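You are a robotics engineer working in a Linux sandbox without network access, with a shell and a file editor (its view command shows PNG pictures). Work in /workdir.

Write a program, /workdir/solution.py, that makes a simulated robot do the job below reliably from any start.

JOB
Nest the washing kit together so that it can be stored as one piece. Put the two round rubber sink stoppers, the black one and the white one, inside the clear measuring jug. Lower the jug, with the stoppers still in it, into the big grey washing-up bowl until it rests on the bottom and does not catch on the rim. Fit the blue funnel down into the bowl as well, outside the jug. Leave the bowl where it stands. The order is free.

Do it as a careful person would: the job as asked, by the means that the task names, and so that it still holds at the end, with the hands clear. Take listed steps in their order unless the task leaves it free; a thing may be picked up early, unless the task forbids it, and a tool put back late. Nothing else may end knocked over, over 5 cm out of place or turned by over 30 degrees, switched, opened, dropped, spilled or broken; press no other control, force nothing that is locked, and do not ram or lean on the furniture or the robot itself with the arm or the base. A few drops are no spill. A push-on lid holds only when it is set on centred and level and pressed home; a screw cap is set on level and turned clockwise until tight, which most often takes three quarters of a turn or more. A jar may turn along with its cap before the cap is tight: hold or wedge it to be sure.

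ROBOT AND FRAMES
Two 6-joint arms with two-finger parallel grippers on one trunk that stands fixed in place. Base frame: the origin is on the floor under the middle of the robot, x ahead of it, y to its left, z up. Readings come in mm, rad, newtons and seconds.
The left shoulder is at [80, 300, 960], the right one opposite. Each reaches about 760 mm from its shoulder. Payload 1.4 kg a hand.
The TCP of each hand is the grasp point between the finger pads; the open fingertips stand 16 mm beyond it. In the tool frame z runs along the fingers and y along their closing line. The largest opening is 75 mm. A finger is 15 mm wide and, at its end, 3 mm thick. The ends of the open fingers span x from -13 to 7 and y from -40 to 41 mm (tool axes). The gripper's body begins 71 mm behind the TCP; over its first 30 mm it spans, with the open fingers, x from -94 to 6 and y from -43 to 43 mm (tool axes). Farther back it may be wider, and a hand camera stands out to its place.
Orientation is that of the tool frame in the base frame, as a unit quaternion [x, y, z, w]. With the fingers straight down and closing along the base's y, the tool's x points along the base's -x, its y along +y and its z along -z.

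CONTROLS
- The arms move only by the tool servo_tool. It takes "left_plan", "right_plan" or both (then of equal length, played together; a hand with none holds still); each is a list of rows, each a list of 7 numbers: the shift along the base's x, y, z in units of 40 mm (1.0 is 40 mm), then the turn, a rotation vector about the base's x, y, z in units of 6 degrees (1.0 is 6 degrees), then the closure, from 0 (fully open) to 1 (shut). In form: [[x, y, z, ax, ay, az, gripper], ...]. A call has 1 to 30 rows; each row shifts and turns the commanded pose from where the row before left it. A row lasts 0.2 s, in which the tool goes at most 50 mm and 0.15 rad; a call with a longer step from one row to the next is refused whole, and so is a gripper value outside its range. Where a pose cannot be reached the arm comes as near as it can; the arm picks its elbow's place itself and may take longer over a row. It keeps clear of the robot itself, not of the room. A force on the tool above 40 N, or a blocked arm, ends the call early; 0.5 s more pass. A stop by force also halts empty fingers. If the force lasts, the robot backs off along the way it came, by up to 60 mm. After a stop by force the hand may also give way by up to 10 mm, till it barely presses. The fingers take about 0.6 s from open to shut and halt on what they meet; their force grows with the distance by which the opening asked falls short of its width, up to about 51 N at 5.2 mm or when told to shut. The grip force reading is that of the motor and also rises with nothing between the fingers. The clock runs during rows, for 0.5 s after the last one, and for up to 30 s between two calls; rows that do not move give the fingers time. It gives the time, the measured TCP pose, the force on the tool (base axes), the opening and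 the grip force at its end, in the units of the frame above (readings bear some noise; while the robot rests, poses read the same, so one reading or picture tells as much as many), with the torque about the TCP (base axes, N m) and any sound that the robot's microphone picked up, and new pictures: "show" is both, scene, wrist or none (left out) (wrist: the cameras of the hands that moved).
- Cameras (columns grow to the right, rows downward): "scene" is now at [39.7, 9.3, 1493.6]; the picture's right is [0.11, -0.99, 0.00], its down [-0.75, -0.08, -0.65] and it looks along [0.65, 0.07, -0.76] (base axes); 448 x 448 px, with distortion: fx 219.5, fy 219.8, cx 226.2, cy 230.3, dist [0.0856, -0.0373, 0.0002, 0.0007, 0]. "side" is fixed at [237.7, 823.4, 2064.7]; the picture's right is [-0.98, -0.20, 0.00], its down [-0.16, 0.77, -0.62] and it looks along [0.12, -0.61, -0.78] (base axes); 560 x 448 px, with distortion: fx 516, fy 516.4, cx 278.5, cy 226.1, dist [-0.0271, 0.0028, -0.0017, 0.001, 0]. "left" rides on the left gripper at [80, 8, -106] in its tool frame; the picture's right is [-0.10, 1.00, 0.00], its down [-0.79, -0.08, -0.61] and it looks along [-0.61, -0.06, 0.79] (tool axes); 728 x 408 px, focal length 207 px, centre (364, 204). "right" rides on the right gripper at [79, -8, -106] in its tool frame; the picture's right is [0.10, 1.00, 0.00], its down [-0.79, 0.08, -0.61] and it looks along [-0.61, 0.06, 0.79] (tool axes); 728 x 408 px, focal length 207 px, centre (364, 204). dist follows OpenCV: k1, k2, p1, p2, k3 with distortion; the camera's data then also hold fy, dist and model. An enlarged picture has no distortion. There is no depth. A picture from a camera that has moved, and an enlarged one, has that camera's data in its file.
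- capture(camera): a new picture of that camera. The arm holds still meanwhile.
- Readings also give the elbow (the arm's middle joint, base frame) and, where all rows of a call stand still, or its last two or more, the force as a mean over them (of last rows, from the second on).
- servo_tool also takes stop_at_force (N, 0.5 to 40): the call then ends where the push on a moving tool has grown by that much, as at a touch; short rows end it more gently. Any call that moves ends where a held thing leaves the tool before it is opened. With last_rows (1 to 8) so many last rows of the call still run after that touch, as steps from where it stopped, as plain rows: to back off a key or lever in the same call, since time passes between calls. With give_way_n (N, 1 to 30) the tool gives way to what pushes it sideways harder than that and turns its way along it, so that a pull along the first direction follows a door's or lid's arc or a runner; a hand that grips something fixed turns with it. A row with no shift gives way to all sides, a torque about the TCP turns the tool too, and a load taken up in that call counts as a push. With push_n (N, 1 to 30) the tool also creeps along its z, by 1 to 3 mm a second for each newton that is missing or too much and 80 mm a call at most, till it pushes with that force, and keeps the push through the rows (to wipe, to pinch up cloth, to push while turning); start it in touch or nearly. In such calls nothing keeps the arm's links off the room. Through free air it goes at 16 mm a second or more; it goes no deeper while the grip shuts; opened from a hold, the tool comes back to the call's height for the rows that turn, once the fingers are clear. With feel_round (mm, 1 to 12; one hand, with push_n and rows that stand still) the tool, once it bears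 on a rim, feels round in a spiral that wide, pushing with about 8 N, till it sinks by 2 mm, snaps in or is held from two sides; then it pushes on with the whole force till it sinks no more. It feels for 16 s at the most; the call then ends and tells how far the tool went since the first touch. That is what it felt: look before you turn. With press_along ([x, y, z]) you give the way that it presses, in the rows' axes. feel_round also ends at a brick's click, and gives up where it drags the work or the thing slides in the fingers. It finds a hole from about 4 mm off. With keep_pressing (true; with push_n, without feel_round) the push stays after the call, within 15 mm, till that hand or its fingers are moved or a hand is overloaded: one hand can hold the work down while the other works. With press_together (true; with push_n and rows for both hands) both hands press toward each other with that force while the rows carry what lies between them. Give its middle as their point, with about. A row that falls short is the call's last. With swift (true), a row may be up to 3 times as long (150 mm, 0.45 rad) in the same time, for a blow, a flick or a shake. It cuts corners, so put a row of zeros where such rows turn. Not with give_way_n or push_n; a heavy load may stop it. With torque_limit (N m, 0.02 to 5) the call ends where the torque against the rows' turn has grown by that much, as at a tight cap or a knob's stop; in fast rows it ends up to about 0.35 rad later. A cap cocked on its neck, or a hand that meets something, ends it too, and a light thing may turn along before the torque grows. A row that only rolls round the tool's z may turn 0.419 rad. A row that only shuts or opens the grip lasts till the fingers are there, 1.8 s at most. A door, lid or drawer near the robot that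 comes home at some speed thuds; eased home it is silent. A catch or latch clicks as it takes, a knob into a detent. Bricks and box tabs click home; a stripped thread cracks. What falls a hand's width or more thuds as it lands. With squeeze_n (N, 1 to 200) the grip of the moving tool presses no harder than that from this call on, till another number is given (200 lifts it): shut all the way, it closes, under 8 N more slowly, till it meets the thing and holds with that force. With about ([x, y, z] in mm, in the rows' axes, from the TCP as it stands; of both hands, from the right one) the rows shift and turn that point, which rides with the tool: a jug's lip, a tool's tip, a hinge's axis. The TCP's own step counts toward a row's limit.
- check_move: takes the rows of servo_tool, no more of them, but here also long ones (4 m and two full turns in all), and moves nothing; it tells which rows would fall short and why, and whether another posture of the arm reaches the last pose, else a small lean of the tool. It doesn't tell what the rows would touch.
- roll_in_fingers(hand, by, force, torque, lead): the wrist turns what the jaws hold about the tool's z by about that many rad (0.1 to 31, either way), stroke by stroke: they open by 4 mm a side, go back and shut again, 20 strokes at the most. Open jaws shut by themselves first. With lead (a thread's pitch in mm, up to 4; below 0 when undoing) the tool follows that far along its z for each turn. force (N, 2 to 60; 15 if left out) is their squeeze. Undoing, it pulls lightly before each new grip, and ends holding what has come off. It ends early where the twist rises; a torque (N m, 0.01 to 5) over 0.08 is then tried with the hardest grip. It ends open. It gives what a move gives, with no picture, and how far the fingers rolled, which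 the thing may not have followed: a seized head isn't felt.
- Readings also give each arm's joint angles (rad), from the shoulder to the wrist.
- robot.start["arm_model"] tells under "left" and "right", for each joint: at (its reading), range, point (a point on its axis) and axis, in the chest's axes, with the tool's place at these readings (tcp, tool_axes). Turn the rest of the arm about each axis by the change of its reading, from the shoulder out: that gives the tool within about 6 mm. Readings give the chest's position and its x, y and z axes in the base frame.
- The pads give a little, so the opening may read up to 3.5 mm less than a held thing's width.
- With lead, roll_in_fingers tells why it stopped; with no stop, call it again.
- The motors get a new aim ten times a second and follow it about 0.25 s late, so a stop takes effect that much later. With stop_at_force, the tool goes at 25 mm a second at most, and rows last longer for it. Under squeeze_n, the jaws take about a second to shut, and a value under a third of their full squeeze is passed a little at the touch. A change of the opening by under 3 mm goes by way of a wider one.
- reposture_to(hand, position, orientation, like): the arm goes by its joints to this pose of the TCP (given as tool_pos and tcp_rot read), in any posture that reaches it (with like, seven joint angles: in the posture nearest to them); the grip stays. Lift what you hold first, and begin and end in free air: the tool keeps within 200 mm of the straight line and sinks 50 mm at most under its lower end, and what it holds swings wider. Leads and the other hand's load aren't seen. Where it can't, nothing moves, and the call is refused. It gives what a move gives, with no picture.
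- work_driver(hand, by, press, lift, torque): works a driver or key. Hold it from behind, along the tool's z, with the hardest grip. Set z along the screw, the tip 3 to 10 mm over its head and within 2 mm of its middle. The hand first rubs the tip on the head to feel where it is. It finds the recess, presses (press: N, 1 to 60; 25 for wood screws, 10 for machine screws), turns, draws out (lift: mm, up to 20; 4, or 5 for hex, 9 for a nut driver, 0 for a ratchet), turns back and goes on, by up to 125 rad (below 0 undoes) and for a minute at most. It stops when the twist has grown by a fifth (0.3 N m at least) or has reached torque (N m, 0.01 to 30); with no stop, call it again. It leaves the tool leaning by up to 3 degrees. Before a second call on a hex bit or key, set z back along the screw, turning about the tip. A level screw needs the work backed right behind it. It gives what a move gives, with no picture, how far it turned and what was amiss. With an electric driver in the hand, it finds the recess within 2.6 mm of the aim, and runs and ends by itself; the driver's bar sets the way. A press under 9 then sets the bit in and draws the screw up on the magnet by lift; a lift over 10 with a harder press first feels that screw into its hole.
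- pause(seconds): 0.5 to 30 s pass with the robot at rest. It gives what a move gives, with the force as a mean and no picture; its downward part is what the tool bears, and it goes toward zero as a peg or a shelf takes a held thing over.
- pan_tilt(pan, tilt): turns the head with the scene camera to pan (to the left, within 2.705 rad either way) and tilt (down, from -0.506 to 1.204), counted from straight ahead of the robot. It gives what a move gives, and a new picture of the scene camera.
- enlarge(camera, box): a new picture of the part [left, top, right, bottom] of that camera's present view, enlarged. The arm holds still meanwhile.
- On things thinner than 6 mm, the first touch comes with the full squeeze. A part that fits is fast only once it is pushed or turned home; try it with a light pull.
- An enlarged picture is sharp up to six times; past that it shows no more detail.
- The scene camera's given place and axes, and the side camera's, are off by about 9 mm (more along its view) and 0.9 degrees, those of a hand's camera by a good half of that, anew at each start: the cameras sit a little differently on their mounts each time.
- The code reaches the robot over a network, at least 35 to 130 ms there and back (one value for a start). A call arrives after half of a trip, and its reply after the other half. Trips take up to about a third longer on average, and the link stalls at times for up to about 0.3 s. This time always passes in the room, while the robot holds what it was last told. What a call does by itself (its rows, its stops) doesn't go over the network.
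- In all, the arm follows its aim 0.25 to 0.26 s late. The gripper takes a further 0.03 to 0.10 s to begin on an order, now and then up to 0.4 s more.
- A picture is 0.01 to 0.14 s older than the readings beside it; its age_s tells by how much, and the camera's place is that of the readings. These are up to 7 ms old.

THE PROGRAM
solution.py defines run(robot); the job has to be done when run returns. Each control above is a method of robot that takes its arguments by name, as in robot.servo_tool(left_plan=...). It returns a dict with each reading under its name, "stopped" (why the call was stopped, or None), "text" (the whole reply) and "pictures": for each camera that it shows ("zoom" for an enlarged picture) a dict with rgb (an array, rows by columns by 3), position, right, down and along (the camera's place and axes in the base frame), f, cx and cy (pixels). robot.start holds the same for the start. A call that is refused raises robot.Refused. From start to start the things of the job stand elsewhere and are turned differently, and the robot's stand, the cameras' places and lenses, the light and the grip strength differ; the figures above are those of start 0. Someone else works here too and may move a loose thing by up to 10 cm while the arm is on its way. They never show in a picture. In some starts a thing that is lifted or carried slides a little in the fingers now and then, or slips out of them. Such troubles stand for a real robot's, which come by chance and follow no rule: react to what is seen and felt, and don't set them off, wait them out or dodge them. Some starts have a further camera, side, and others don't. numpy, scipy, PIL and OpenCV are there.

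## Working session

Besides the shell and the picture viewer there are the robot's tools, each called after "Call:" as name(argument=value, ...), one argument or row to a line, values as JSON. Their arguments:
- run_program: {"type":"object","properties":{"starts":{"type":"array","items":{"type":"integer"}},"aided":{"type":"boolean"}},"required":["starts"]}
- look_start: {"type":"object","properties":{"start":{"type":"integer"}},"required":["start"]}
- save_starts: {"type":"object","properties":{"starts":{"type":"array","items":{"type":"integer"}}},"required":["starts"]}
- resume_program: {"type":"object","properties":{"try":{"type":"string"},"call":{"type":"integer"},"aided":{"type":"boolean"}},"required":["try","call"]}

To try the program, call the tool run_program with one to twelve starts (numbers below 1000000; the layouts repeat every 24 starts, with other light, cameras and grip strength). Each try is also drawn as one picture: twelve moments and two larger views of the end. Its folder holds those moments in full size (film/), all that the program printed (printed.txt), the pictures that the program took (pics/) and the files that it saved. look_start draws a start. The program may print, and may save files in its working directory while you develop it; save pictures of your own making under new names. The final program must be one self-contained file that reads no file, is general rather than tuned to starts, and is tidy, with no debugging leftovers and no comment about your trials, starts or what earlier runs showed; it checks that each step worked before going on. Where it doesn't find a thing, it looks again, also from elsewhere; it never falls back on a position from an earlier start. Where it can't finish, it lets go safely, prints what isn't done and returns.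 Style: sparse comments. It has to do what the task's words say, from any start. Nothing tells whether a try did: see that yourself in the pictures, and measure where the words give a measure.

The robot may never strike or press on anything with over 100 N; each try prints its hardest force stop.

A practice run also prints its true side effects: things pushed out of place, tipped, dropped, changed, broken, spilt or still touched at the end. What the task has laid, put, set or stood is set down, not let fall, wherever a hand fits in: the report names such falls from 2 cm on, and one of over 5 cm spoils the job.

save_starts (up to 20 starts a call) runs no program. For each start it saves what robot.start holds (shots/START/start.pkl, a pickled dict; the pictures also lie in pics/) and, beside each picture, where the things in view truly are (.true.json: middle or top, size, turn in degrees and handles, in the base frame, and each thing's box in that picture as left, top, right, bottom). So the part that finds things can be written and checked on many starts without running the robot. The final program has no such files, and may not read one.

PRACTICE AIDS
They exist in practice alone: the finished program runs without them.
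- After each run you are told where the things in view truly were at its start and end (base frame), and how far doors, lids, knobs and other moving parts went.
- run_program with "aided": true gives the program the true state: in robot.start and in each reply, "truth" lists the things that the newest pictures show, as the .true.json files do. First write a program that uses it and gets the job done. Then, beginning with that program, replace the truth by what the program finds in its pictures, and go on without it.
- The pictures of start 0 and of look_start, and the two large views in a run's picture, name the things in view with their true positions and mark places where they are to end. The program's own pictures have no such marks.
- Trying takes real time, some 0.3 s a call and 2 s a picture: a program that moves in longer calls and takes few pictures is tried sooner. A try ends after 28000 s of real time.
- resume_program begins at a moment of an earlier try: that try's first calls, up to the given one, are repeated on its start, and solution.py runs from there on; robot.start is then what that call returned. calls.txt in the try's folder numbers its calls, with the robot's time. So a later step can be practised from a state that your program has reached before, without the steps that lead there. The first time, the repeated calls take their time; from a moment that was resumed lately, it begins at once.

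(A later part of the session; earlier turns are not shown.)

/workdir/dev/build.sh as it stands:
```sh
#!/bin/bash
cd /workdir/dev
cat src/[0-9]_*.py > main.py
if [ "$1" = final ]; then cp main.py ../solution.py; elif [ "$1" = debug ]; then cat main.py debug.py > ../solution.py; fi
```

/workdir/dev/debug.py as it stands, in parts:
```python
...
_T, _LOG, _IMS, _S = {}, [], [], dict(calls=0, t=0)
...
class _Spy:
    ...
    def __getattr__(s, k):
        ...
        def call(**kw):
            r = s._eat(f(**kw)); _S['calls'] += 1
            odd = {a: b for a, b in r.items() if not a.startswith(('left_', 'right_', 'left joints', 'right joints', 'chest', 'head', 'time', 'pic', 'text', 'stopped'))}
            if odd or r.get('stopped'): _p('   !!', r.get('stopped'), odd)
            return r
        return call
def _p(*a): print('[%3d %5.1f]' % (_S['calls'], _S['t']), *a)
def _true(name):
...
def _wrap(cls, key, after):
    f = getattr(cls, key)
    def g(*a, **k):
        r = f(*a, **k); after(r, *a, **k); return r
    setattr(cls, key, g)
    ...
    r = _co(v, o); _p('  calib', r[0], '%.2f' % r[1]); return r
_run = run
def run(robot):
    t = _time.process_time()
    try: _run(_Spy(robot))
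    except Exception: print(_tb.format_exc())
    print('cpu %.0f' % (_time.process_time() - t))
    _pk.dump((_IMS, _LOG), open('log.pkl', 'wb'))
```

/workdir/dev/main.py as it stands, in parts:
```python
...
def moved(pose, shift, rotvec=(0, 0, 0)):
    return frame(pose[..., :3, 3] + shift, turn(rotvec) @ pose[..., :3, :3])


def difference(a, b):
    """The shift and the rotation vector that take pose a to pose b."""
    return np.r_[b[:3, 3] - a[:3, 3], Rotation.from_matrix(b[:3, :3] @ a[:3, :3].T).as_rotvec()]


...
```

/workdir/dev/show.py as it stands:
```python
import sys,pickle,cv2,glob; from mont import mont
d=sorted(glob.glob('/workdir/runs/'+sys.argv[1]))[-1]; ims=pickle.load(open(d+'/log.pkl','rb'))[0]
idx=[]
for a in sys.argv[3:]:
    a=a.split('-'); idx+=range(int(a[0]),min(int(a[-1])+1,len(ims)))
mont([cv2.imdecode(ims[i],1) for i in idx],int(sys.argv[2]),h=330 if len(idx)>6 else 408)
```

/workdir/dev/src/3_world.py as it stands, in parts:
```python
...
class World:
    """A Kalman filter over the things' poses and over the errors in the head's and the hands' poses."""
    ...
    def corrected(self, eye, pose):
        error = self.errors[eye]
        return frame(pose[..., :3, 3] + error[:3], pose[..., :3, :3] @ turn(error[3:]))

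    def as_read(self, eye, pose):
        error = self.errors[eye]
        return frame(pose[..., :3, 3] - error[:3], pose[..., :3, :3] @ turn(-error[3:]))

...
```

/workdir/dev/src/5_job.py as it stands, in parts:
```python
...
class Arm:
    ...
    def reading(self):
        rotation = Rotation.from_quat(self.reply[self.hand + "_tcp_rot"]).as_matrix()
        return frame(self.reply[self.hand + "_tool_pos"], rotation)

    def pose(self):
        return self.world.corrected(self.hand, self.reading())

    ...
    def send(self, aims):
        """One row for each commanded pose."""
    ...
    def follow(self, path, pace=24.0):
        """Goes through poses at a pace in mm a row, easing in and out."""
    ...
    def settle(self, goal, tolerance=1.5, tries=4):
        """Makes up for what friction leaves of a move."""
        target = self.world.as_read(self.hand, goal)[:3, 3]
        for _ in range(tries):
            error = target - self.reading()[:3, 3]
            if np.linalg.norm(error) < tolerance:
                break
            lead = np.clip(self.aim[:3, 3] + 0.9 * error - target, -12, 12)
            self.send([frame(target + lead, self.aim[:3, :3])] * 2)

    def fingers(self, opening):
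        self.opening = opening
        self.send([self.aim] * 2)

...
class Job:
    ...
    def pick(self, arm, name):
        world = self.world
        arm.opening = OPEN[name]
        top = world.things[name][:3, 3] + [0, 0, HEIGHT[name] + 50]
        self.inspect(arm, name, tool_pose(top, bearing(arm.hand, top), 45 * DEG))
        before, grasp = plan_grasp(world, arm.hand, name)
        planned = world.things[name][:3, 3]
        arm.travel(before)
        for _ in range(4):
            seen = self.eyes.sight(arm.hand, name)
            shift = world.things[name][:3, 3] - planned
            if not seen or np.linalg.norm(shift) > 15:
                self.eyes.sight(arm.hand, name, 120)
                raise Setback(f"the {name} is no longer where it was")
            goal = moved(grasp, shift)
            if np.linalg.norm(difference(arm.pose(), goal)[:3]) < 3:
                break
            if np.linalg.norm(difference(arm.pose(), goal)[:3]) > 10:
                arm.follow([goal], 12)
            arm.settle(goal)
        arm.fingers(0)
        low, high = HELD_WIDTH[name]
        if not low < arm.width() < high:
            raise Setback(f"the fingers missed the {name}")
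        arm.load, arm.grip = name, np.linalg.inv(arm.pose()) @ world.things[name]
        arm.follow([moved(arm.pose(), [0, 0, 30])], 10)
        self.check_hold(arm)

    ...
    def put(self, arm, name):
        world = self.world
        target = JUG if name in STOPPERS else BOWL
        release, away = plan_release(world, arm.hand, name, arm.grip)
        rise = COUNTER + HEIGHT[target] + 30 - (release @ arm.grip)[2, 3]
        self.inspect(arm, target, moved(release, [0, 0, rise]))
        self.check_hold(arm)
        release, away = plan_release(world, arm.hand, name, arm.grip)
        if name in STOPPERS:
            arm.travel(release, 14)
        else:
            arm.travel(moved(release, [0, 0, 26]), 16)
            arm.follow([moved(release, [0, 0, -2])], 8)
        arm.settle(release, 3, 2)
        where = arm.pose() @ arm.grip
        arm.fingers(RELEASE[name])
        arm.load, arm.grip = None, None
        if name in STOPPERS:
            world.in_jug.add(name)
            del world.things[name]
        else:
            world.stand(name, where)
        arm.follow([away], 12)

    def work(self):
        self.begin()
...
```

Call:
run_program(
  starts=[1,9],
  aided=true,
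)

```text
start 1: the program ran to its end; ended at 191 s after 116 calls; force stops 0; side effects: none; picture: runs/008_start1/film.png
truly, at the start (base frame, mm): black sink stopper middle [513.0, -196.0, 876.0], turned -143.0 degrees; measuring jug middle [668.0, -256.0, 930.0], turned -91.0 degrees; white sink stopper middle [573.0, -408.0, 876.0], turned 178.0 degrees; washing up bowl middle [650.0, 100.0, 933.0], turned -90.0 degrees; funnel middle [658.0, 371.0, 920.0], turned -86.0 degrees; top drawer middle [697.0, -507.0, 705.0], slid to 0.0 (shut 0.0, open 440.0); order card middle [810.0, 320.0, 858.0], turned -97.0 degrees; left cupboard door middle [529.0, 367.0, 475.0], turned to 0.0 degrees (shut 0.0, open 95.0); brown wax tin's lid middle [820.0, -180.0, 878.0], turned -90.0 degrees; brown wax tin middle [820.0, -180.0, 869.0], turned -90.0 degrees
truly, at the end (base frame, mm): black sink stopper middle [611.0, 50.0, 884.0], turned -130.0 degrees; measuring jug middle [601.0, 34.0, 934.0], turned -64.0 degrees; white sink stopper middle [569.0, 51.0, 893.0], turned 131.0 degrees; washing up bowl middle [648.0, 101.0, 933.0], turned -89.0 degrees; funnel middle [701.0, 150.0, 924.0], turned -66.0 degrees
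truly, parts that move: top drawer slides from 0 (shut) to 440 (open) mm: 0 at the start, 0 to 0 on the way, 0 at the end; left cupboard door turns from 0 (shut) to 95 (open) degrees: 0 at the start, 0 to 0 on the way, 0 at the end; right cupboard door turns from 0 (shut) to 95 (open) degrees: 0 at the start, 0 to 0 on the way, 0 at the end; second drawer slides from 0 (shut) to 440 (open) mm: 0 at the start, 0 to 0 on the way, 0 at the end
]
[ 99 158.2]    !! None {'1.51 times; it has an f, cx and cy of its own': ''}
[ 99 158.2] #46 sight right jug 0 True q 0.70 vis 0.77 inn [ 2.7 -0.3 -0.4  0.   0.1 -3.5] err [4.5 1.  0. ] eye [ 1.6 -0.9 -1.  -0.4 -0.1 -4.2]
[100 160.8]   follow right [ 651.9 -294.5  990.   -26.9   57.7    3. ] off [-3.9  1.8  1.5 -0.3  0.7  0.5] [-6.4, -0.7, -0.7]
[101 161.7]   settle off [ 0.3 -0.1 -0.2 -0.2  0.5  0.2] lead [ 3.3 -1.5 -1.1] [-5.5, -0.2, -1.5]
[102 161.7]    !! None {'1.23 times; it has an f, cx and cy of its own': ''}
[102 161.7] #47 sight right jug 0 True q 0.66 vis 0.71 inn [-0.3 -4.1 -0.5  0.1 -0.1 -0.5] err [4.3 0.8 0. ] eye [ 1.7  1.9 -0.6 -0.4 -0.  -4.1]
[103 163.7]   fingers 0 7.0 50.6
[104 165.7]   follow right [ 652.8 -293.  1020.4  -26.5   57.2    2.9] off [ -7.8   0.  -18.1  -0.5   3.1   0.3] [-5.7, -0.5, -4.0]
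[105 165.7]    !! None {'1.34 times; it has an f, cx and cy of its own': ''}
[105 165.7] #48 grip jug True q 0.67 vis 0.63 [-2.  -2.   2.5 -2.2 -0.8 -1.9] w 6.7 est [ 659.2 -244.5  868.8] 3 true [ 657.5 -243.   863.     3. ]
[106 171.7]   follow right [ 451.6  -46.2 1169.6   21.5   48.5    0. ] off [ -2.   -4.1 -11.1  -1.7   2.2  -0.4] [-3.5, -2.7, -6.1]
[107 171.7]    !! None {'1.70 times; it has an f, cx and cy of its own': ''}
[107 171.7] #49 sight right bowl 0 True q 0.58 vis 0.94 inn [-4.2 12.2  0.1  1.   0.4  0.9] err [ 2.8  0.5 -0.1] eye [ 1.5 -0.4  0.1  1.2  0.  -4. ]
[108 171.7]    !! None {'1.34 times; it has an f, cx and cy of its own': ''}
[108 171.7] #50 grip jug True q 0.56 vis 0.65 [-6.5 -0.2 13.5  3.5 -4.8  2. ] w 5.9 est [ 420.6  -17.7 1021.5] 8 true [ 422.2   -7.6 1009.     8. ]
[109 178.1]   follow right [ 602.8   -6.1 1021.7    9.7   51.7    3.8] off [ -6.9  -3.1 -12.2  -2.2   2.1   0.6] [-0.5, -0.5, -1.6]
[110 180.0]   follow right [602.8  -6.1 993.7   9.7  51.7   3.8] off [-2.2  0.6  7.8 -0.2 -0.3  0.3] [1.8, 3.0, 3.9]
[112 181.9]   settle off [ 1.1  1.1  5.3  0.9 -1.5  0.5] lead [  0.3  -2.8 -17.3] [3.2, 3.8, 5.9]
[113 183.1]   fingers 26.0 26.3 0.0
[114 185.0]   follow right [ 576.1  -12.1 1019.     9.7   51.7    3.8] off [ 3.5  0.  -4.8 -0.   0.   0.3] [6.1, 2.9, 2.2]
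[115 191.3]   follow right [ 230. -480. 1050.  -46.   35.    0.] off [-0.3  0.4 -2.4 -0.1  0.3 -0. ] [-0.5, 2.0, -2.4]
[116 191.3]    !! None {'6.08 times; it has an f, cx and cy of its own': ''}
[116 191.3] #51 sight scene jug 0 True q 0.74 vis 0.67 inn [ 1.2 -6.7 -0.2 -1.6 -0.7 -9.7] err [ 2.6 -1.8  0. ] eye [-0.8 -0.6 10.   0.1 -0.3 -0.1]
cpu 39

start 9: the program ran to its end; ended at 192 s after 118 calls; force stops 0; side effects: jug is still touched; picture: runs/008_start9/film.png
truly, at the start (base frame, mm): black sink stopper middle [561.0, -217.0, 876.0], turned 160.0 degrees; measuring jug middle [700.0, -265.0, 930.0], turned -90.0 degrees; white sink stopper middle [630.0, -409.0, 876.0], turned -76.0 degrees; washing up bowl middle [700.0, 50.0, 933.0], turned -90.0 degrees; funnel middle [639.0, 457.0, 920.0], turned 170.0 degrees; left cupboard door middle [579.0, 317.0, 475.0], turned to 0.0 degrees (shut 0.0, open 95.0)
truly, at the end (base frame, mm): black sink stopper middle [657.0, 26.0, 884.0], turned 155.0 degrees; measuring jug middle [645.0, 3.0, 934.0], turned -81.0 degrees; white sink stopper middle [618.0, 10.0, 893.0], turned 37.0 degrees; washing up bowl middle [680.0, 61.0, 933.0], turned -85.0 degrees; funnel middle [710.0, 137.0, 924.0], turned 143.0 degrees; brown wax tin's lid middle [870.0, -230.0, 878.0], turned -90.0 degrees; brown wax tin middle [870.0, -230.0, 869.0], turned -90.0 degrees; polishing brush middle [930.0, -138.0, 877.0], turned 8.0 degrees; order card middle [860.0, 270.0, 858.0], turned -97.0 degrees
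truly, parts that move: left cupboard door turns from 0 (shut) to 95 (open) degrees: 0 at the start, 0 to 0 on the way, 0 at the end; top drawer slides from 0 (shut) to 440 (open) mm: 0 at the start, 0 to 0 on the way, 0 at the end; right cupboard door turns from 0 (shut) to 95 (open) degrees: 0 at the start, 0 to 0 on the way, 0 at the end; second drawer slides from 0 (shut) to 440 (open) mm: 0 at the start, 0 to 0 on the way, 0 at the end
9]
[103 166.1]    !! None {'1.23 times; it has an f, cx and cy of its own': ''}
[103 166.1] #47 sight right jug 0 True q 0.59 vis 0.71 inn [-0.8 -4.6  0.2  0.2 -0.4  3. ] err [0.1 4.6 0. ] eye [ 0.2  5.1 -8.4  0.8  1.5  3.2]
[105 168.7]   settle off [ 0.3  0.1  1.4 -0.1 -0.2 -1.1] lead [-0.8 -0.4 -5.7] [0.8, 0.4, 1.2]
[106 168.7]    !! None {'1.23 times; it has an f, cx and cy of its own': ''}
[106 168.7] #48 sight right jug 0 True q 0.58 vis 0.71 inn [ 0.1 -1.3 -0.   0.2 -0.6  1.9] err [0.1 4.6 0. ] eye [ 0.2  6.1 -8.4  1.2  1.6  3.4]
[107 170.4]   fingers 0 7.2 58.2
[108 172.4]   follow right [ 680.9 -300.8 1021.9  -27.5   61.     2.9] off [ -6.6  -0.7 -16.1  -0.4   3.2   0.2] [-7.5, -0.2, -4.9]
[109 172.4]    !! None {'1.33 times; it has an f, cx and cy of its own': ''}
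[109 172.4] #49 grip jug True q 0.64 vis 0.63 [-3.7 -3.4  2.6 -2.7  1.3 -2.8] w 7.2 est [ 687.8 -254.   872.4] 5 true [ 690.2 -255.1  865.     4. ]
[110 178.4]   follow right [ 490.   -58.3 1156.1   16.9   49.7    0. ] off [ -1.9  -3.  -10.   -1.6   2.   -0.2] [-4.7, -4.2, -6.7]
[111 178.4]    !! None {'1.68 times; it has an f, cx and cy of its own': ''}
[111 178.4] #50 sight right bowl 0 True q 0.71 vis 0.93 inn [-11.5  11.5  -2.4  -0.3  -0.2   3.5] err [17.  -6.1 -0.1] eye [ 3.8  4.2 -7.   3.1  1.3  4.8]
[112 178.4]    !! None {'1.34 times; it has an f, cx and cy of its own': ''}
[112 178.4] #51 grip jug False q 0.48 vis 0.63 [ 2.7 -0.2 -1.3  0.2 -0.3 -0.1] w 7.0 est [ 447.6  -29.8 1016.3] 15 true [451.5 -29.4 993.   15. ]
[113 185.1]   follow right [ 636.3  -20.4 1018.9  -10.    62.1    4.2] off [ -5.8  -4.8 -10.7  -2.3   2.4   0.6] [-2.2, -0.6, -1.5]
[114 187.1]   follow right [636.3 -20.4 990.9 -10.   62.1   4.2] off [ 5.7  1.1  8.2  0.7 -1.4  0. ] [0.3, 1.1, 0.7]
[116 189.1]   settle off [ 0.8 -0.2  5.8  1.7 -2.5 -0.2] lead [ -8.5  -1.  -17.8] [5.1, 3.0, 4.8]
[117 190.2]   fingers 26.0 25.9 0.4
[118 192.2]   follow right [ 619.   -18.  1024.3  -10.    62.1    4.2] off [  2.1  -1.3 -11.6  -0.7   1.    0.5] [-1.5, -2.0, -1.9]
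Traceback (most recent call last):
  File "solution.py", line 1142, in run
    try: _run(_Spy(robot))
         ~~~~^^^^^^^^^^^^^
  File "solution.py", line 1078, in run
    Job(robot).work()
    ~~~~~~~~~~~~~~~^^
  File "solution.py", line 1073, in work
    arm.travel(arm.rest)
    ~~~~~~~~~~^^^^^^^^^^
  File "solution.py", line 848, in travel
    raise Setback(f"no clear way for the {self.hand} hand")
<run_path>.Setback: no clear way for the right hand

cpu 41
```

View /workdir/runs/008_start9/film.png

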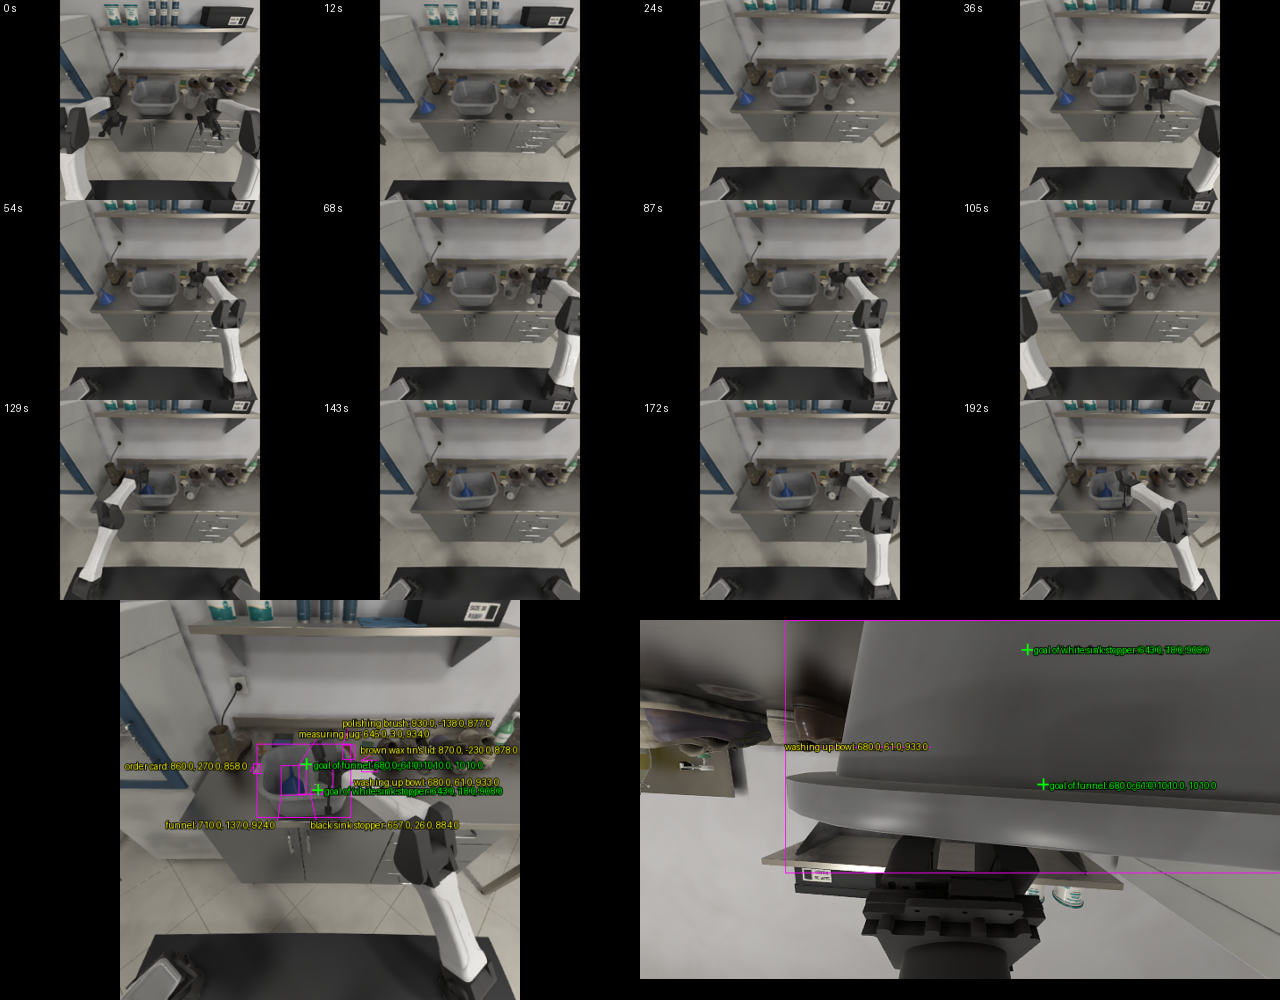

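```bash
cd /workdir; wc -l dev/src/*; sed -i "s/if not a.startswith((/if 'times;' not in a and not a.startswith((/" dev/debug.py; grep -v "times;" runs/008_start9/printed.txt | cut -c1-200
```

```text
  183 dev/src/1_geometry.py
  295 dev/src/2_vision.py
   89 dev/src/3_world.py
  221 dev/src/4_planning.py
  290 dev/src/5_job.py
 1078 total
[  1   5.8]   follow left [ 230.  480. 1050.   46.   35.    0.] off [ 0.4 -0.3  0.2 -0.1  0.4 -0.3] [2.3, 0.7, 2.2]
[  2   5.8]   calib [-2.5 -0.7 -2.7] 0.90
[  2   5.8]   calib [-2.6 -0.6 -2.6] 0.85
[  3  11.9]   follow right [ 230. -480. 1050.  -46.   35.    0.] off [-0.2  0.4  0.8  0.1  0.4  0.3] [1.0, -0.1, 2.4]
[  4  11.9]   calib [-5.7  1.5  5.8] 0.76
[  4  11.9]   calib [-5.7  1.5  5.5] 0.78
[  7  13.3] #1 sight scene bowl 0 True q 0.85 vis 1.00 inn [-0.3  0.2 -6.2  0.4  0.5  0. ] err [-9.2 -5.  -0. ] eye [-0.   0.   1.9  0.3  0.2 -0.1]
[ 11  13.3] #5 sight scene funnel 20 True q 0.93 vis 1.00 inn [-1.7 -1.4  1.7  0.3  0.2 -0.3] err [-5.2 -4.7  0. ] eye [-0.   0.   1.3  0.4  0.3 -0.2]
[ 15  13.3] #9 sight scene jug 20 True q 0.72 vis 1.00 inn [ 1.4 -0.3  0.6 -0.3  0.8 -0.8] err [-8.2 -7.   0. ] eye [-0.   0.  -0.6  0.6  0.2 -0.2]
[ 19  13.3] #13 sight scene black stopper 20 True q 0.82 vis 1.00 inn [-2.9  1.5  4.4  0.2  0.1  0.2] err [-10.2  -4.6   0. ] eye [-0.   0.  -1.   0.6  0.2 -0.2]
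[ 23  13.3] #17 sight scene white stopper 20 True q 0.90 vis 1.00 inn [-5.4  4.2  0.8 -0.4 -0.1 -0.2] err [-11.6  -4.4   0. ] eye [-0.   0.  -1.   0.6  0.2 -0.2]
[ 24  35.6]   follow right [ 550.3 -221.3  946.1    9.3   45.3    0. ] off [-1.  -2.7  1.9 -0.1  0.1 -0.8] [-4.1, -0.4, -0.4]
[ 25  35.6] #18 sight right black stopper 0 True q 0.84 vis 1.00 inn [ 13.    3.9   4.7  -2.1  -2.1 -12. ] err [-3.   0.7  0. ] eye [-2.3 -0.8 -4.8 -1.2  1.6  1.1]
[ 26  37.7]   follow right [ 540.6 -219.2  931.7    9.5   41.7    0. ] off [ 0.5 -1.   4.   0.6 -0.2 -0.1] [-3.4, -0.6, -0.4]
[ 27  37.7] #19 sight right black stopper 0 True q 0.87 vis 1.00 inn [ 0.8 -0.2 -0.5 -1.   0.1 12.2] err [-2.6  1.2  0. ] eye [-2.5 -0.9 -4.6 -1.7  1.5  1.2]
[ 28  39.9]   follow right [ 555.  -216.3  894.3    9.5   41.7    0. ] off [ 1.1 -0.7  6.   0.5 -0.1  0.1] [-0.9, -0.5, 1.8]
[ 29  40.9]   settle off [ 0.2  0.5  0.7  0.5 -0.3  0.2] lead [-1.2  0.1 -6.2] [0.5, -0.6, 1.6]
[ 30  40.9] #20 sight right black stopper 0 True q 0.81 vis 1.00 inn [ 0.3  0.3 -0.  -0.5 -0.2  5.7] err [-2.6  1.4  0. ] eye [-2.5 -1.  -4.6 -1.8  1.5  1.3]
[ 31  42.4]   fingers 0 16.3 57.9
[ 32  44.4]   follow right [ 555.1 -216.4  923.3    9.8   42.1    0.5] off [ -2.6  -1.5 -11.2  -0.2   1.6  -0.2] [-0.2, -0.4, -2.3]
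[ 33  44.4] #21 grip black stopper True q 0.89 vis 0.79 [-0.2 -0.1  0.8 -1.1 -0.1 -1.7] w 16.3 est [ 555.5 -217.2  876.3] 2 true [ 558. -218.  875.    2.]
[ 34  47.3]   follow right [ 567.5 -197.1 1041.8   35.1   36.8    0. ] off [-4.4 -0.7  1.8 -0.1 -0.2 -0.4] [-7.1, -0.6, -4.9]
[ 35  47.3] #22 sight right jug 0 True q 0.72 vis 1.00 inn [ 4.7  3.9  1.9 -0.7 -0.1  2. ] err [ 0.4  1.2 -0. ] eye [-3.6 -1.2 -5.5 -1.2  1.4  3. ]
[ 36  47.3] #23 grip black stopper True q 0.91 vis 0.79 [ 0.1  0.  -0.2 -1.9  0.1 -2. ] w 16.3 est [ 562.7 -197.4 1006.8] 5 true [ 565. -196. 1005.    5.]
[ 37  53.8]   follow right [ 708.7 -247.9  979.6    5.8   54.4    0. ] off [-2.3  0.6 -0.3 -0.1  1.   0.3] [-8.3, 0.0, -1.8]
[ 37  53.8]   settle off [-2.3  0.6 -0.3 -0.1  1.   0.3] lead [ 2.3 -0.6  0.3] [-8.3, 0.0, -1.8]
[ 38  54.9]   fingers 26.0 26.4 0.1
[ 39  56.5]   follow right [ 705.5 -248.2  991.2    5.8   54.4    0. ] off [  1.2   1.1 -11.8  -0.1   0.7   0.3] [6.8, 0.4, 0.6]
[ 40  62.8]   follow right [ 230. -480. 1050.  -46.   35.    0.] off [ 3.8 -2.9  1.4 -0.8 -0.5 -0.1] [2.1, 0.4, 0.9]
[ 41  62.8] #24 sight scene jug 0 True q 0.71 vis 1.00 inn [-1.6  0.6  1.1 -0.1  0.4 -0.9] err [0.3 1.3 0. ] eye [ 4.2  1.3 -2.7  0.7 -0.2 -0.6]
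[ 42  68.0]   follow right [ 628.9 -406.5  948.1  -10.7   44.9    0. ] off [ 0.6 -2.6  4.  -0.2 -0.4 -0.5] [-6.4, 0.8, -1.6]
[ 43  68.0] #25 sight right white stopper 0 True q 0.90 vis 1.00 inn [-2.5 -2.9  0.3  0.1 -0.2  2.9] err [-2.4  1.7  0. ] eye [-2.3  0.8 -5.5 -0.9  1.5  3.6]
[ 44  70.2]   follow right [ 610.2 -404.   931.6  -10.7   42.     0. ] off [ 0.6 -0.6 -8.3  0.   0.8 -0.5] [4.7, -1.3, -0.3]
[ 45  70.2] #26 sight right white stopper 0 True q 0.90 vis 1.00 inn [-0.2 -1.4  0.7  0.2 -0.4  2.4] err [-2.4  1.6  0. ] eye [-2.   1.7 -6.  -0.9  1.6  3.4]
[ 46  72.5]   follow right [ 624.2 -406.8  894.3  -10.7   42.     0. ] off [-2.5 -0.4  4.2 -0.2  0.4 -0.4] [-2.8, 1.3, 0.2]
[ 48  74.6]   settle off [ 1.2  0.  -0.1 -0.1  0.3 -0.4] lead [ 1.7 -0.2 -1.3] [-6.8, 0.7, 0.5]
[ 49  74.6] #27 sight right white stopper 0 True q 0.83 vis 1.00 inn [ 0.1 -1.1 -1.   0.2 -0.2 -3. ] err [-2.4  1.5 -0. ] eye [-2.   2.5 -5.2 -0.8  1.6  3.4]
[ 50  76.2]   fingers 0 16.3 57.6
[ 51  78.2]   follow right [ 627.6 -406.6  926.5  -11.1   42.4   -0.3] off [-1.2  0.1 -9.   0.2  1.2 -0.1] [-3.4, 0.7, -2.4]
[ 52  78.2] #28 grip white stopper True q 0.92 vis 0.83 [-0.9  0.6 -0.6  0.1 -0.3 -1.4] w 16.3 est [ 625.9 -406.7  880. ] 1 true [ 629. -407.  878.    2.]
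[ 53  81.3]   follow right [ 630.6 -389.9 1039.6    0.3   45.7    0. ] off [-0.3  0.2  4.  -0.1 -0.4 -0.5] [-5.2, 2.0, -2.7]
[ 54  81.3] #29 sight right jug 0 True q 0.73 vis 1.00 inn [-1.9  0.2  0.8 -0.2  0.2  1.7] err [0.  0.2 0. ] eye [-2.3  2.9 -6.3 -0.3  1.5  4.1]
[ 55  81.3] #30 grip white stopper True q 0.94 vis 0.83 [-0.   0.3  0.2 -2.8 -0.1 -2.3] w 16.3 est [ 633.1 -389.2 1005.2] 4 true [ 634. -390. 1003.    4.]
[ 56  87.5]   follow right [ 712.2 -248.5  973.     6.3   54.2    0. ] off [-2.3 -0.8  1.6 -0.   0.4  0.2] [-3.7, -0.6, 0.4]
[ 56  87.5]   settle off [-2.3 -0.8  1.6 -0.   0.4  0.2] lead [ 2.3  0.8 -1.6] [-3.7, -0.6, 0.4]
[ 57  88.6]   fingers 26.0 26.2 0.1
[ 58  90.2]   follow right [ 709.  -248.8  984.6    6.3   54.2    0. ] off [ 1.2 -0.2 -4.3 -0.   0.1  0.3] [-0.5, -1.1, -1.5]
[ 59  96.6]   follow right [ 230. -480. 1050.  -46.   35.    0.] off [ 3.6 -2.4  1.6 -0.6 -0.2 -0.2] [1.2, -0.1, 2.4]
[ 60  96.6] #31 sight scene jug 0 True q 0.73 vis 1.00 inn [-1.3 -1.5  0.1  0.   0.4  2.2] err [1.3 0.4 0. ] eye [ 4.2  2.4 -3.   0.8 -0.1 -0.4]
[ 61 101.5]   follow left [ 602.6  449.7 1003.    15.3   38.5    0. ] off [-0.5  3.4  2.6 -0.   0.   0.8] [-9.2, -1.6, -4.4]
[ 62 101.5] #32 sight left funnel 0 True q 0.91 vis 1.00 inn [13.3  3.8 20.9  0.6 -5.5 -3.8] err [1.3 4.  0.1] eye [ -0.2  -0.8 -16.1  -0.4   5.1   0.6]
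[ 63 105.0]   follow left [ 631.3  452.8 1004.8   18.9   70.3    0. ] off [ 0.6  2.  -3.8 -0.1  0.4  0. ] [4.7, 1.3, 0.6]
[ 64 105.0] #33 sight left funnel 0 True q 0.92 vis 0.51 inn [-9.8  0.6 10.2  0.6 -1.7 15.5] err [-1.8  4.1  0.1] eye [  6.1  -0.4 -24.9  -0.9   5.8   0.1]
[ 65 107.2]   follow left [647.  459.3 970.1  18.9  70.3   0. ] off [ 0.2  0.4  8.3 -0.1 -0.3  0.3] [-0.7, -0.8, 1.7]
[ 66 108.2]   settle off [ 0.1  0.4 -0.2 -0.1 -0.2  0.3] lead [-0.3 -0.7 -7.3] [0.3, -0.6, 2.3]
[ 67 108.2] #34 sight left funnel 0 True q 0.89 vis 0.57 inn [  3.3   4.7   0.8   1.9  -4.5 -10.3] err [-3.6  4.5  0.1] eye [  7.9  -1.3 -25.   -1.6   7.6  -0.3]
[ 71 112.4]   settle off [-2.  -0.6 -5.3 -1.3  3.   1.1] lead [ 0.   1.4 12.7] [0.2, -0.1, -2.8]
[ 72 112.4] #35 sight left funnel 0 True q 0.88 vis 0.59 inn [-1.4  0.4  1.7  0.1 -1.  -8.6] err [-4.   4.5  0.1] eye [  8.9  -1.6 -26.   -1.6   7.9  -0.2]
[ 73 113.9]   settle off [ 0.5 -0.4  0.2 -1.2  3.3  1.1] lead [-0.5  1.7 11.8] [0.7, -0.1, -2.8]
[ 74 113.9] #36 sight left funnel 0 True q 0.92 vis 0.57 inn [ 1.6  1.2  0.7  0.2 -1.2  5.5] err [-4.1  4.6  0.1] eye [  9.1  -1.9 -26.4  -1.7   8.2  -0.2]
[ 75 115.5]   fingers 0 15.1 57.9
[ 76 117.1]   follow left [ 645.5  459.  1000.4   20.    66.6   -0. ] off [  0.1  -0.7 -15.7  -0.4   1.7  -0.1] [-0.4, 0.2, -2.3]
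[ 77 117.1] #37 grip funnel True q 0.93 vis 0.40 [-1.8 -2.   3.2 -0.4 -3.2 -0.8] w 15.1 est [645.6 457.8 872.7] 2 true [647.8 453.3 872.    1. ]
[ 78 122.9]   follow left [ 546.7  115.7 1158.5  -10.4   49.7   -0. ] off [-0.5  1.1  0.9  0.1 -0.2  0. ] [-5.9, 2.6, -4.9]
[ 79 122.9] #38 sight left bowl 0 True q 0.80 vis 0.56 inn [-10.3 -11.7 -15.1  -0.5   3.6  -0.1] err [-2.5  4.  -0.1] eye [  6.9   2.2 -19.9  -3.5   5.7  -0.1]
[ 80 122.9] #39 grip funnel True q 0.91 vis 0.40 [ 0.1 -0.1  0.1  5.  -0.2  2.5] w 15.1 est [ 520.1  126.1 1056.5] 11 true [ 532.5  125.4 1035.    15. ]
[ 81 129.4]   follow left [ 738.   125.1 1000.   -10.    63.3    0.6] off [-1.6 -1.6  4.4  0.  -0.2  0. ] [-8.5, 1.2, -2.3]
[ 82 131.3]   follow left [738.  125.1 972.  -10.   63.3   0.6] off [ 6.  -3.4 11.4 -0.6 -2.6  0.2] [9.7, -2.4, 3.2]
[ 84 133.4]   settle off [ 1.6 -1.3  7.5 -1.  -3.8 -0.3] lead [ -8.7   6.2 -19.5] [7.8, -2.8, 1.9]
[ 85 135.2]    !! None {'left hand out of reach, approached as far as the arm can': "row 1 (row 1: the arm can't take that pose from this posture; short by 0.0 mm and 0.087 rad)"}
Trying again: the left arm fell short.
[ 86 136.2]   fingers 40.0 40.3 0.0
[ 88 144.6]   follow left [ 230.  480. 1050.   46.   35.    0.] off [ -8.9   9.7 -21.7   0.1  -0.1  -0.1] [0.8, 0.0, 0.2]
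[ 89 144.6] #40 sight scene funnel 0 False q 0.00 vis 1.00 inn [0. 0. 0. 0. 0. 0.] err [-73.7 330.7  -3.8] eye [ 2.   0.2 -2.2  0.8 -0.4 -0.7]
[ 93 144.6] #44 sight scene funnel 20 True q 0.97 vis 0.66 inn [-1.8 -0.3  1.4  0.3 -0.2 -0. ] err [-2.8  4.6  0. ] eye [ 2.3  0.5 -2.1  0.7 -0.4 -0.8]
[ 94 154.1]   follow right [ 633.9 -260.8 1061.9    2.5   47.9    0. ] off [-0.6 -2.9  5.7  0.1 -0.7 -0.8] [-7.9, -0.8, -4.1]
[ 95 154.1] #45 sight right jug 0 True q 0.72 vis 0.85 inn [-0.9  4.1  1.4  0.3  0.2  1.4] err [1.5 3.5 0. ] eye [-0.8  2.7 -7.3 -0.1  1.4  3.7]
[ 96 159.6]   follow right [ 665.7 -295.7 1026.7  -26.    60.8    3. ] off [-0.1 -1.6  6.4  0.2  0.   0.4] [1.8, -0.8, 1.7]
[ 97 159.6] #46 sight right jug 0 True q 0.73 vis 0.69 inn [ 0.   3.7  2.   0.9 -0.5 -1.2] err [1.6 3.6 0. ] eye [ 0.3  1.2 -8.4 -0.3  1.4  2.8]
[ 98 162.2]   follow right [ 680.3 -302.1  990.   -26.    60.8    3. ] off [-0.6  0.6  7.6 -0.2 -0.2  0.3] [-1.8, 0.4, 0.9]
[102 166.1]   settle off [ 0.4 -0.4  1.9 -0.2 -0.4  0.3] lead [-0.2 -0.4 -3. ] [-5.1, 0.2, -0.9]
[103 166.1] #47 sight right jug 0 True q 0.59 vis 0.71 inn [-0.8 -4.6  0.2  0.2 -0.4  3. ] err [0.1 4.6 0. ] eye [ 0.2  5.1 -8.4  0.8  1.5  3.2]
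[105 168.7]   settle off [ 0.3  0.1  1.4 -0.1 -0.2 -1.1] lead [-0.8 -0.4 -5.7] [0.8, 0.4, 1.2]
[106 168.7] #48 sight right jug 0 True q 0.58 vis 0.71 inn [ 0.1 -1.3 -0.   0.2 -0.6  1.9] err [0.1 4.6 0. ] eye [ 0.2  6.1 -8.4  1.2  1.6  3.4]
[107 170.4]   fingers 0 7.2 58.2
[108 172.4]   follow right [ 680.9 -300.8 1021.9  -27.5   61.     2.9] off [ -6.6  -0.7 -16.1  -0.4   3.2   0.2] [-7.5, -0.2, -4.9]
[109 172.4] #49 grip jug True q 0.64 vis 0.63 [-3.7 -3.4  2.6 -2.7  1.3 -2.8] w 7.2 est [ 687.8 -254.   872.4] 5 true [ 690.2 -255.1  865.     4. ]
[110 178.4]   follow right [ 490.   -58.3 1156.1   16.9   49.7    0. ] off [ -1.9  -3.  -10.   -1.6   2.   -0.2] [-4.7, -4.2, -6.7]
[111 178.4] #50 sight right bowl 0 True q 0.71 vis 0.93 inn [-11.5  11.5  -2.4  -0.3  -0.2   3.5] err [17.  -6.1 -0.1] eye [ 3.8  4.2 -7.   3.1  1.3  4.8]
[112 178.4] #51 grip jug False q 0.48 vis 0.63 [ 2.7 -0.2 -1.3  0.2 -0.3 -0.1] w 7.0 est [ 447.6  -29.8 1016.3] 15 true [451.5 -29.4 993.   15. ]
[113 185.1]   follow right [ 636.3  -20.4 1018.9  -10.    62.1    4.2] off [ -5.8  -4.8 -10.7  -2.3   2.4   0.6] [-2.2, -0.6, -1.5]
[114 187.1]   follow right [636.3 -20.4 990.9 -10.   62.1   4.2] off [ 5.7  1.1  8.2  0.7 -1.4  0. ] [0.3, 1.1, 0.7]
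[116 189.1]   settle off [ 0.8 -0.2  5.8  1.7 -2.5 -0.2] lead [ -8.5  -1.  -17.8] [5.1, 3.0, 4.8]
[117 190.2]   fingers 26.0 25.9 0.4
[118 192.2]   follow right [ 619.   -18.  1024.3  -10.    62.1    4.2] off [  2.1  -1.3 -11.6  -0.7   1.    0.5] [-1.5, -2.0, -1.9]
Traceback (most recent call last):
  File "solution.py", line 1142, in run
    try: _run(_Spy(robot))
         ~~~~^^^^^^^^^^^^^
  File "solution.py", line 1078, in run
    Job(robot).work()
    ~~~~~~~~~~~~~~~^^
  File "solution.py", line 1073, in work
    arm.travel(arm.rest)
    ~~~~~~~~~~^^^^^^^^^^
  File "solution.py", line 848, in travel
    raise Setback(f"no clear way for the {self.hand} hand")
<run_path>.Setback: no clear way for the right hand

cpu 41
```

```bash
cd /workdir/dev && python - <<'E'
s=open('src/5_job.py').read()
a=s.index("        target = self.world.as_read(self.hand, goal)[:3, 3]"); b=s.index("    def fingers(")
s=s[:a]+'''        target = self.world.as_read(self.hand, goal)
        for _ in range(tries):
            error = difference(self.reading(), target)
            if np.linalg.norm(error[:3]) < tolerance:
                break
            lead = difference(target, self.aim) + 0.9 * error
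            lead *= min(1, 20 / np.linalg.norm(lead[:3]))
            self.send([moved(target, lead[:3], lead[3:])] * 2)

'''+s[b:]
s=s.replace("        arm.follow([away], 12)\n","        arm.follow([away], 12)\n        arm.settle(away, 5, 2)\n")
s=s.replace("        arm.follow([moved(arm.pose(), [0, 0, 30])], 10)\n","        lifted = moved(arm.pose(), [0, 0, 30])\n        arm.follow([lifted], 10)\n        arm.settle(lifted, 6, 1)\n")
open('src/5_job.py','w').write(s)
s=open('debug.py').read()
s=s.replace("_run = run\n",'''_M, _O = [], []
_wrap(Arm, 'send', lambda r, s, aims: _M.append((s.hand, s.load, np.array(aims), s.reading(), s.reply[s.hand + '_joint angles'], s.reply[s.hand + '_ft_force'])))
_ob = World.observe
def _observe(s, eye, reading, name, pose, noise):
    _O.append((eye, reading, name, np.linalg.inv(s.corrected(eye, reading)) @ pose, noise, _T.get(name), len(_M)))
    return _ob(s, eye, reading, name, pose, noise)
World.observe = _observe
_run = run
''').replace("_pk.dump((_IMS, _LOG)","_pk.dump((_IMS, _LOG, _M, _O)")
s=s.replace("    print('cpu %.0f'","    print('.' * 1500)\n    print('cpu %.0f'")
open('debug.py','w').write(s)
E
python - <<'E'
s=open('/workdir/dev/debug.py').read()
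s=s.replace("def _p(*a): print('[%3d %5.1f]' % (_S['calls'], _S['t']), *a)","_F = open('trace.txt', 'w'); _print = print\ndef _p(*a): _print('[%3d %5.1f]' % (_S['calls'], _S['t']), *a, file=_F, flush=True)\ndef print(*a): _print(*a); _p('>>>>', *a)")
s=s.replace("    print('.' * 1500)\n","")
open('/workdir/dev/debug.py','w').write(s)
E
./build.sh debug; python show.py '008_start9' 4 20-24 29-34 37-39 45-51
```

```text
(no output)
```

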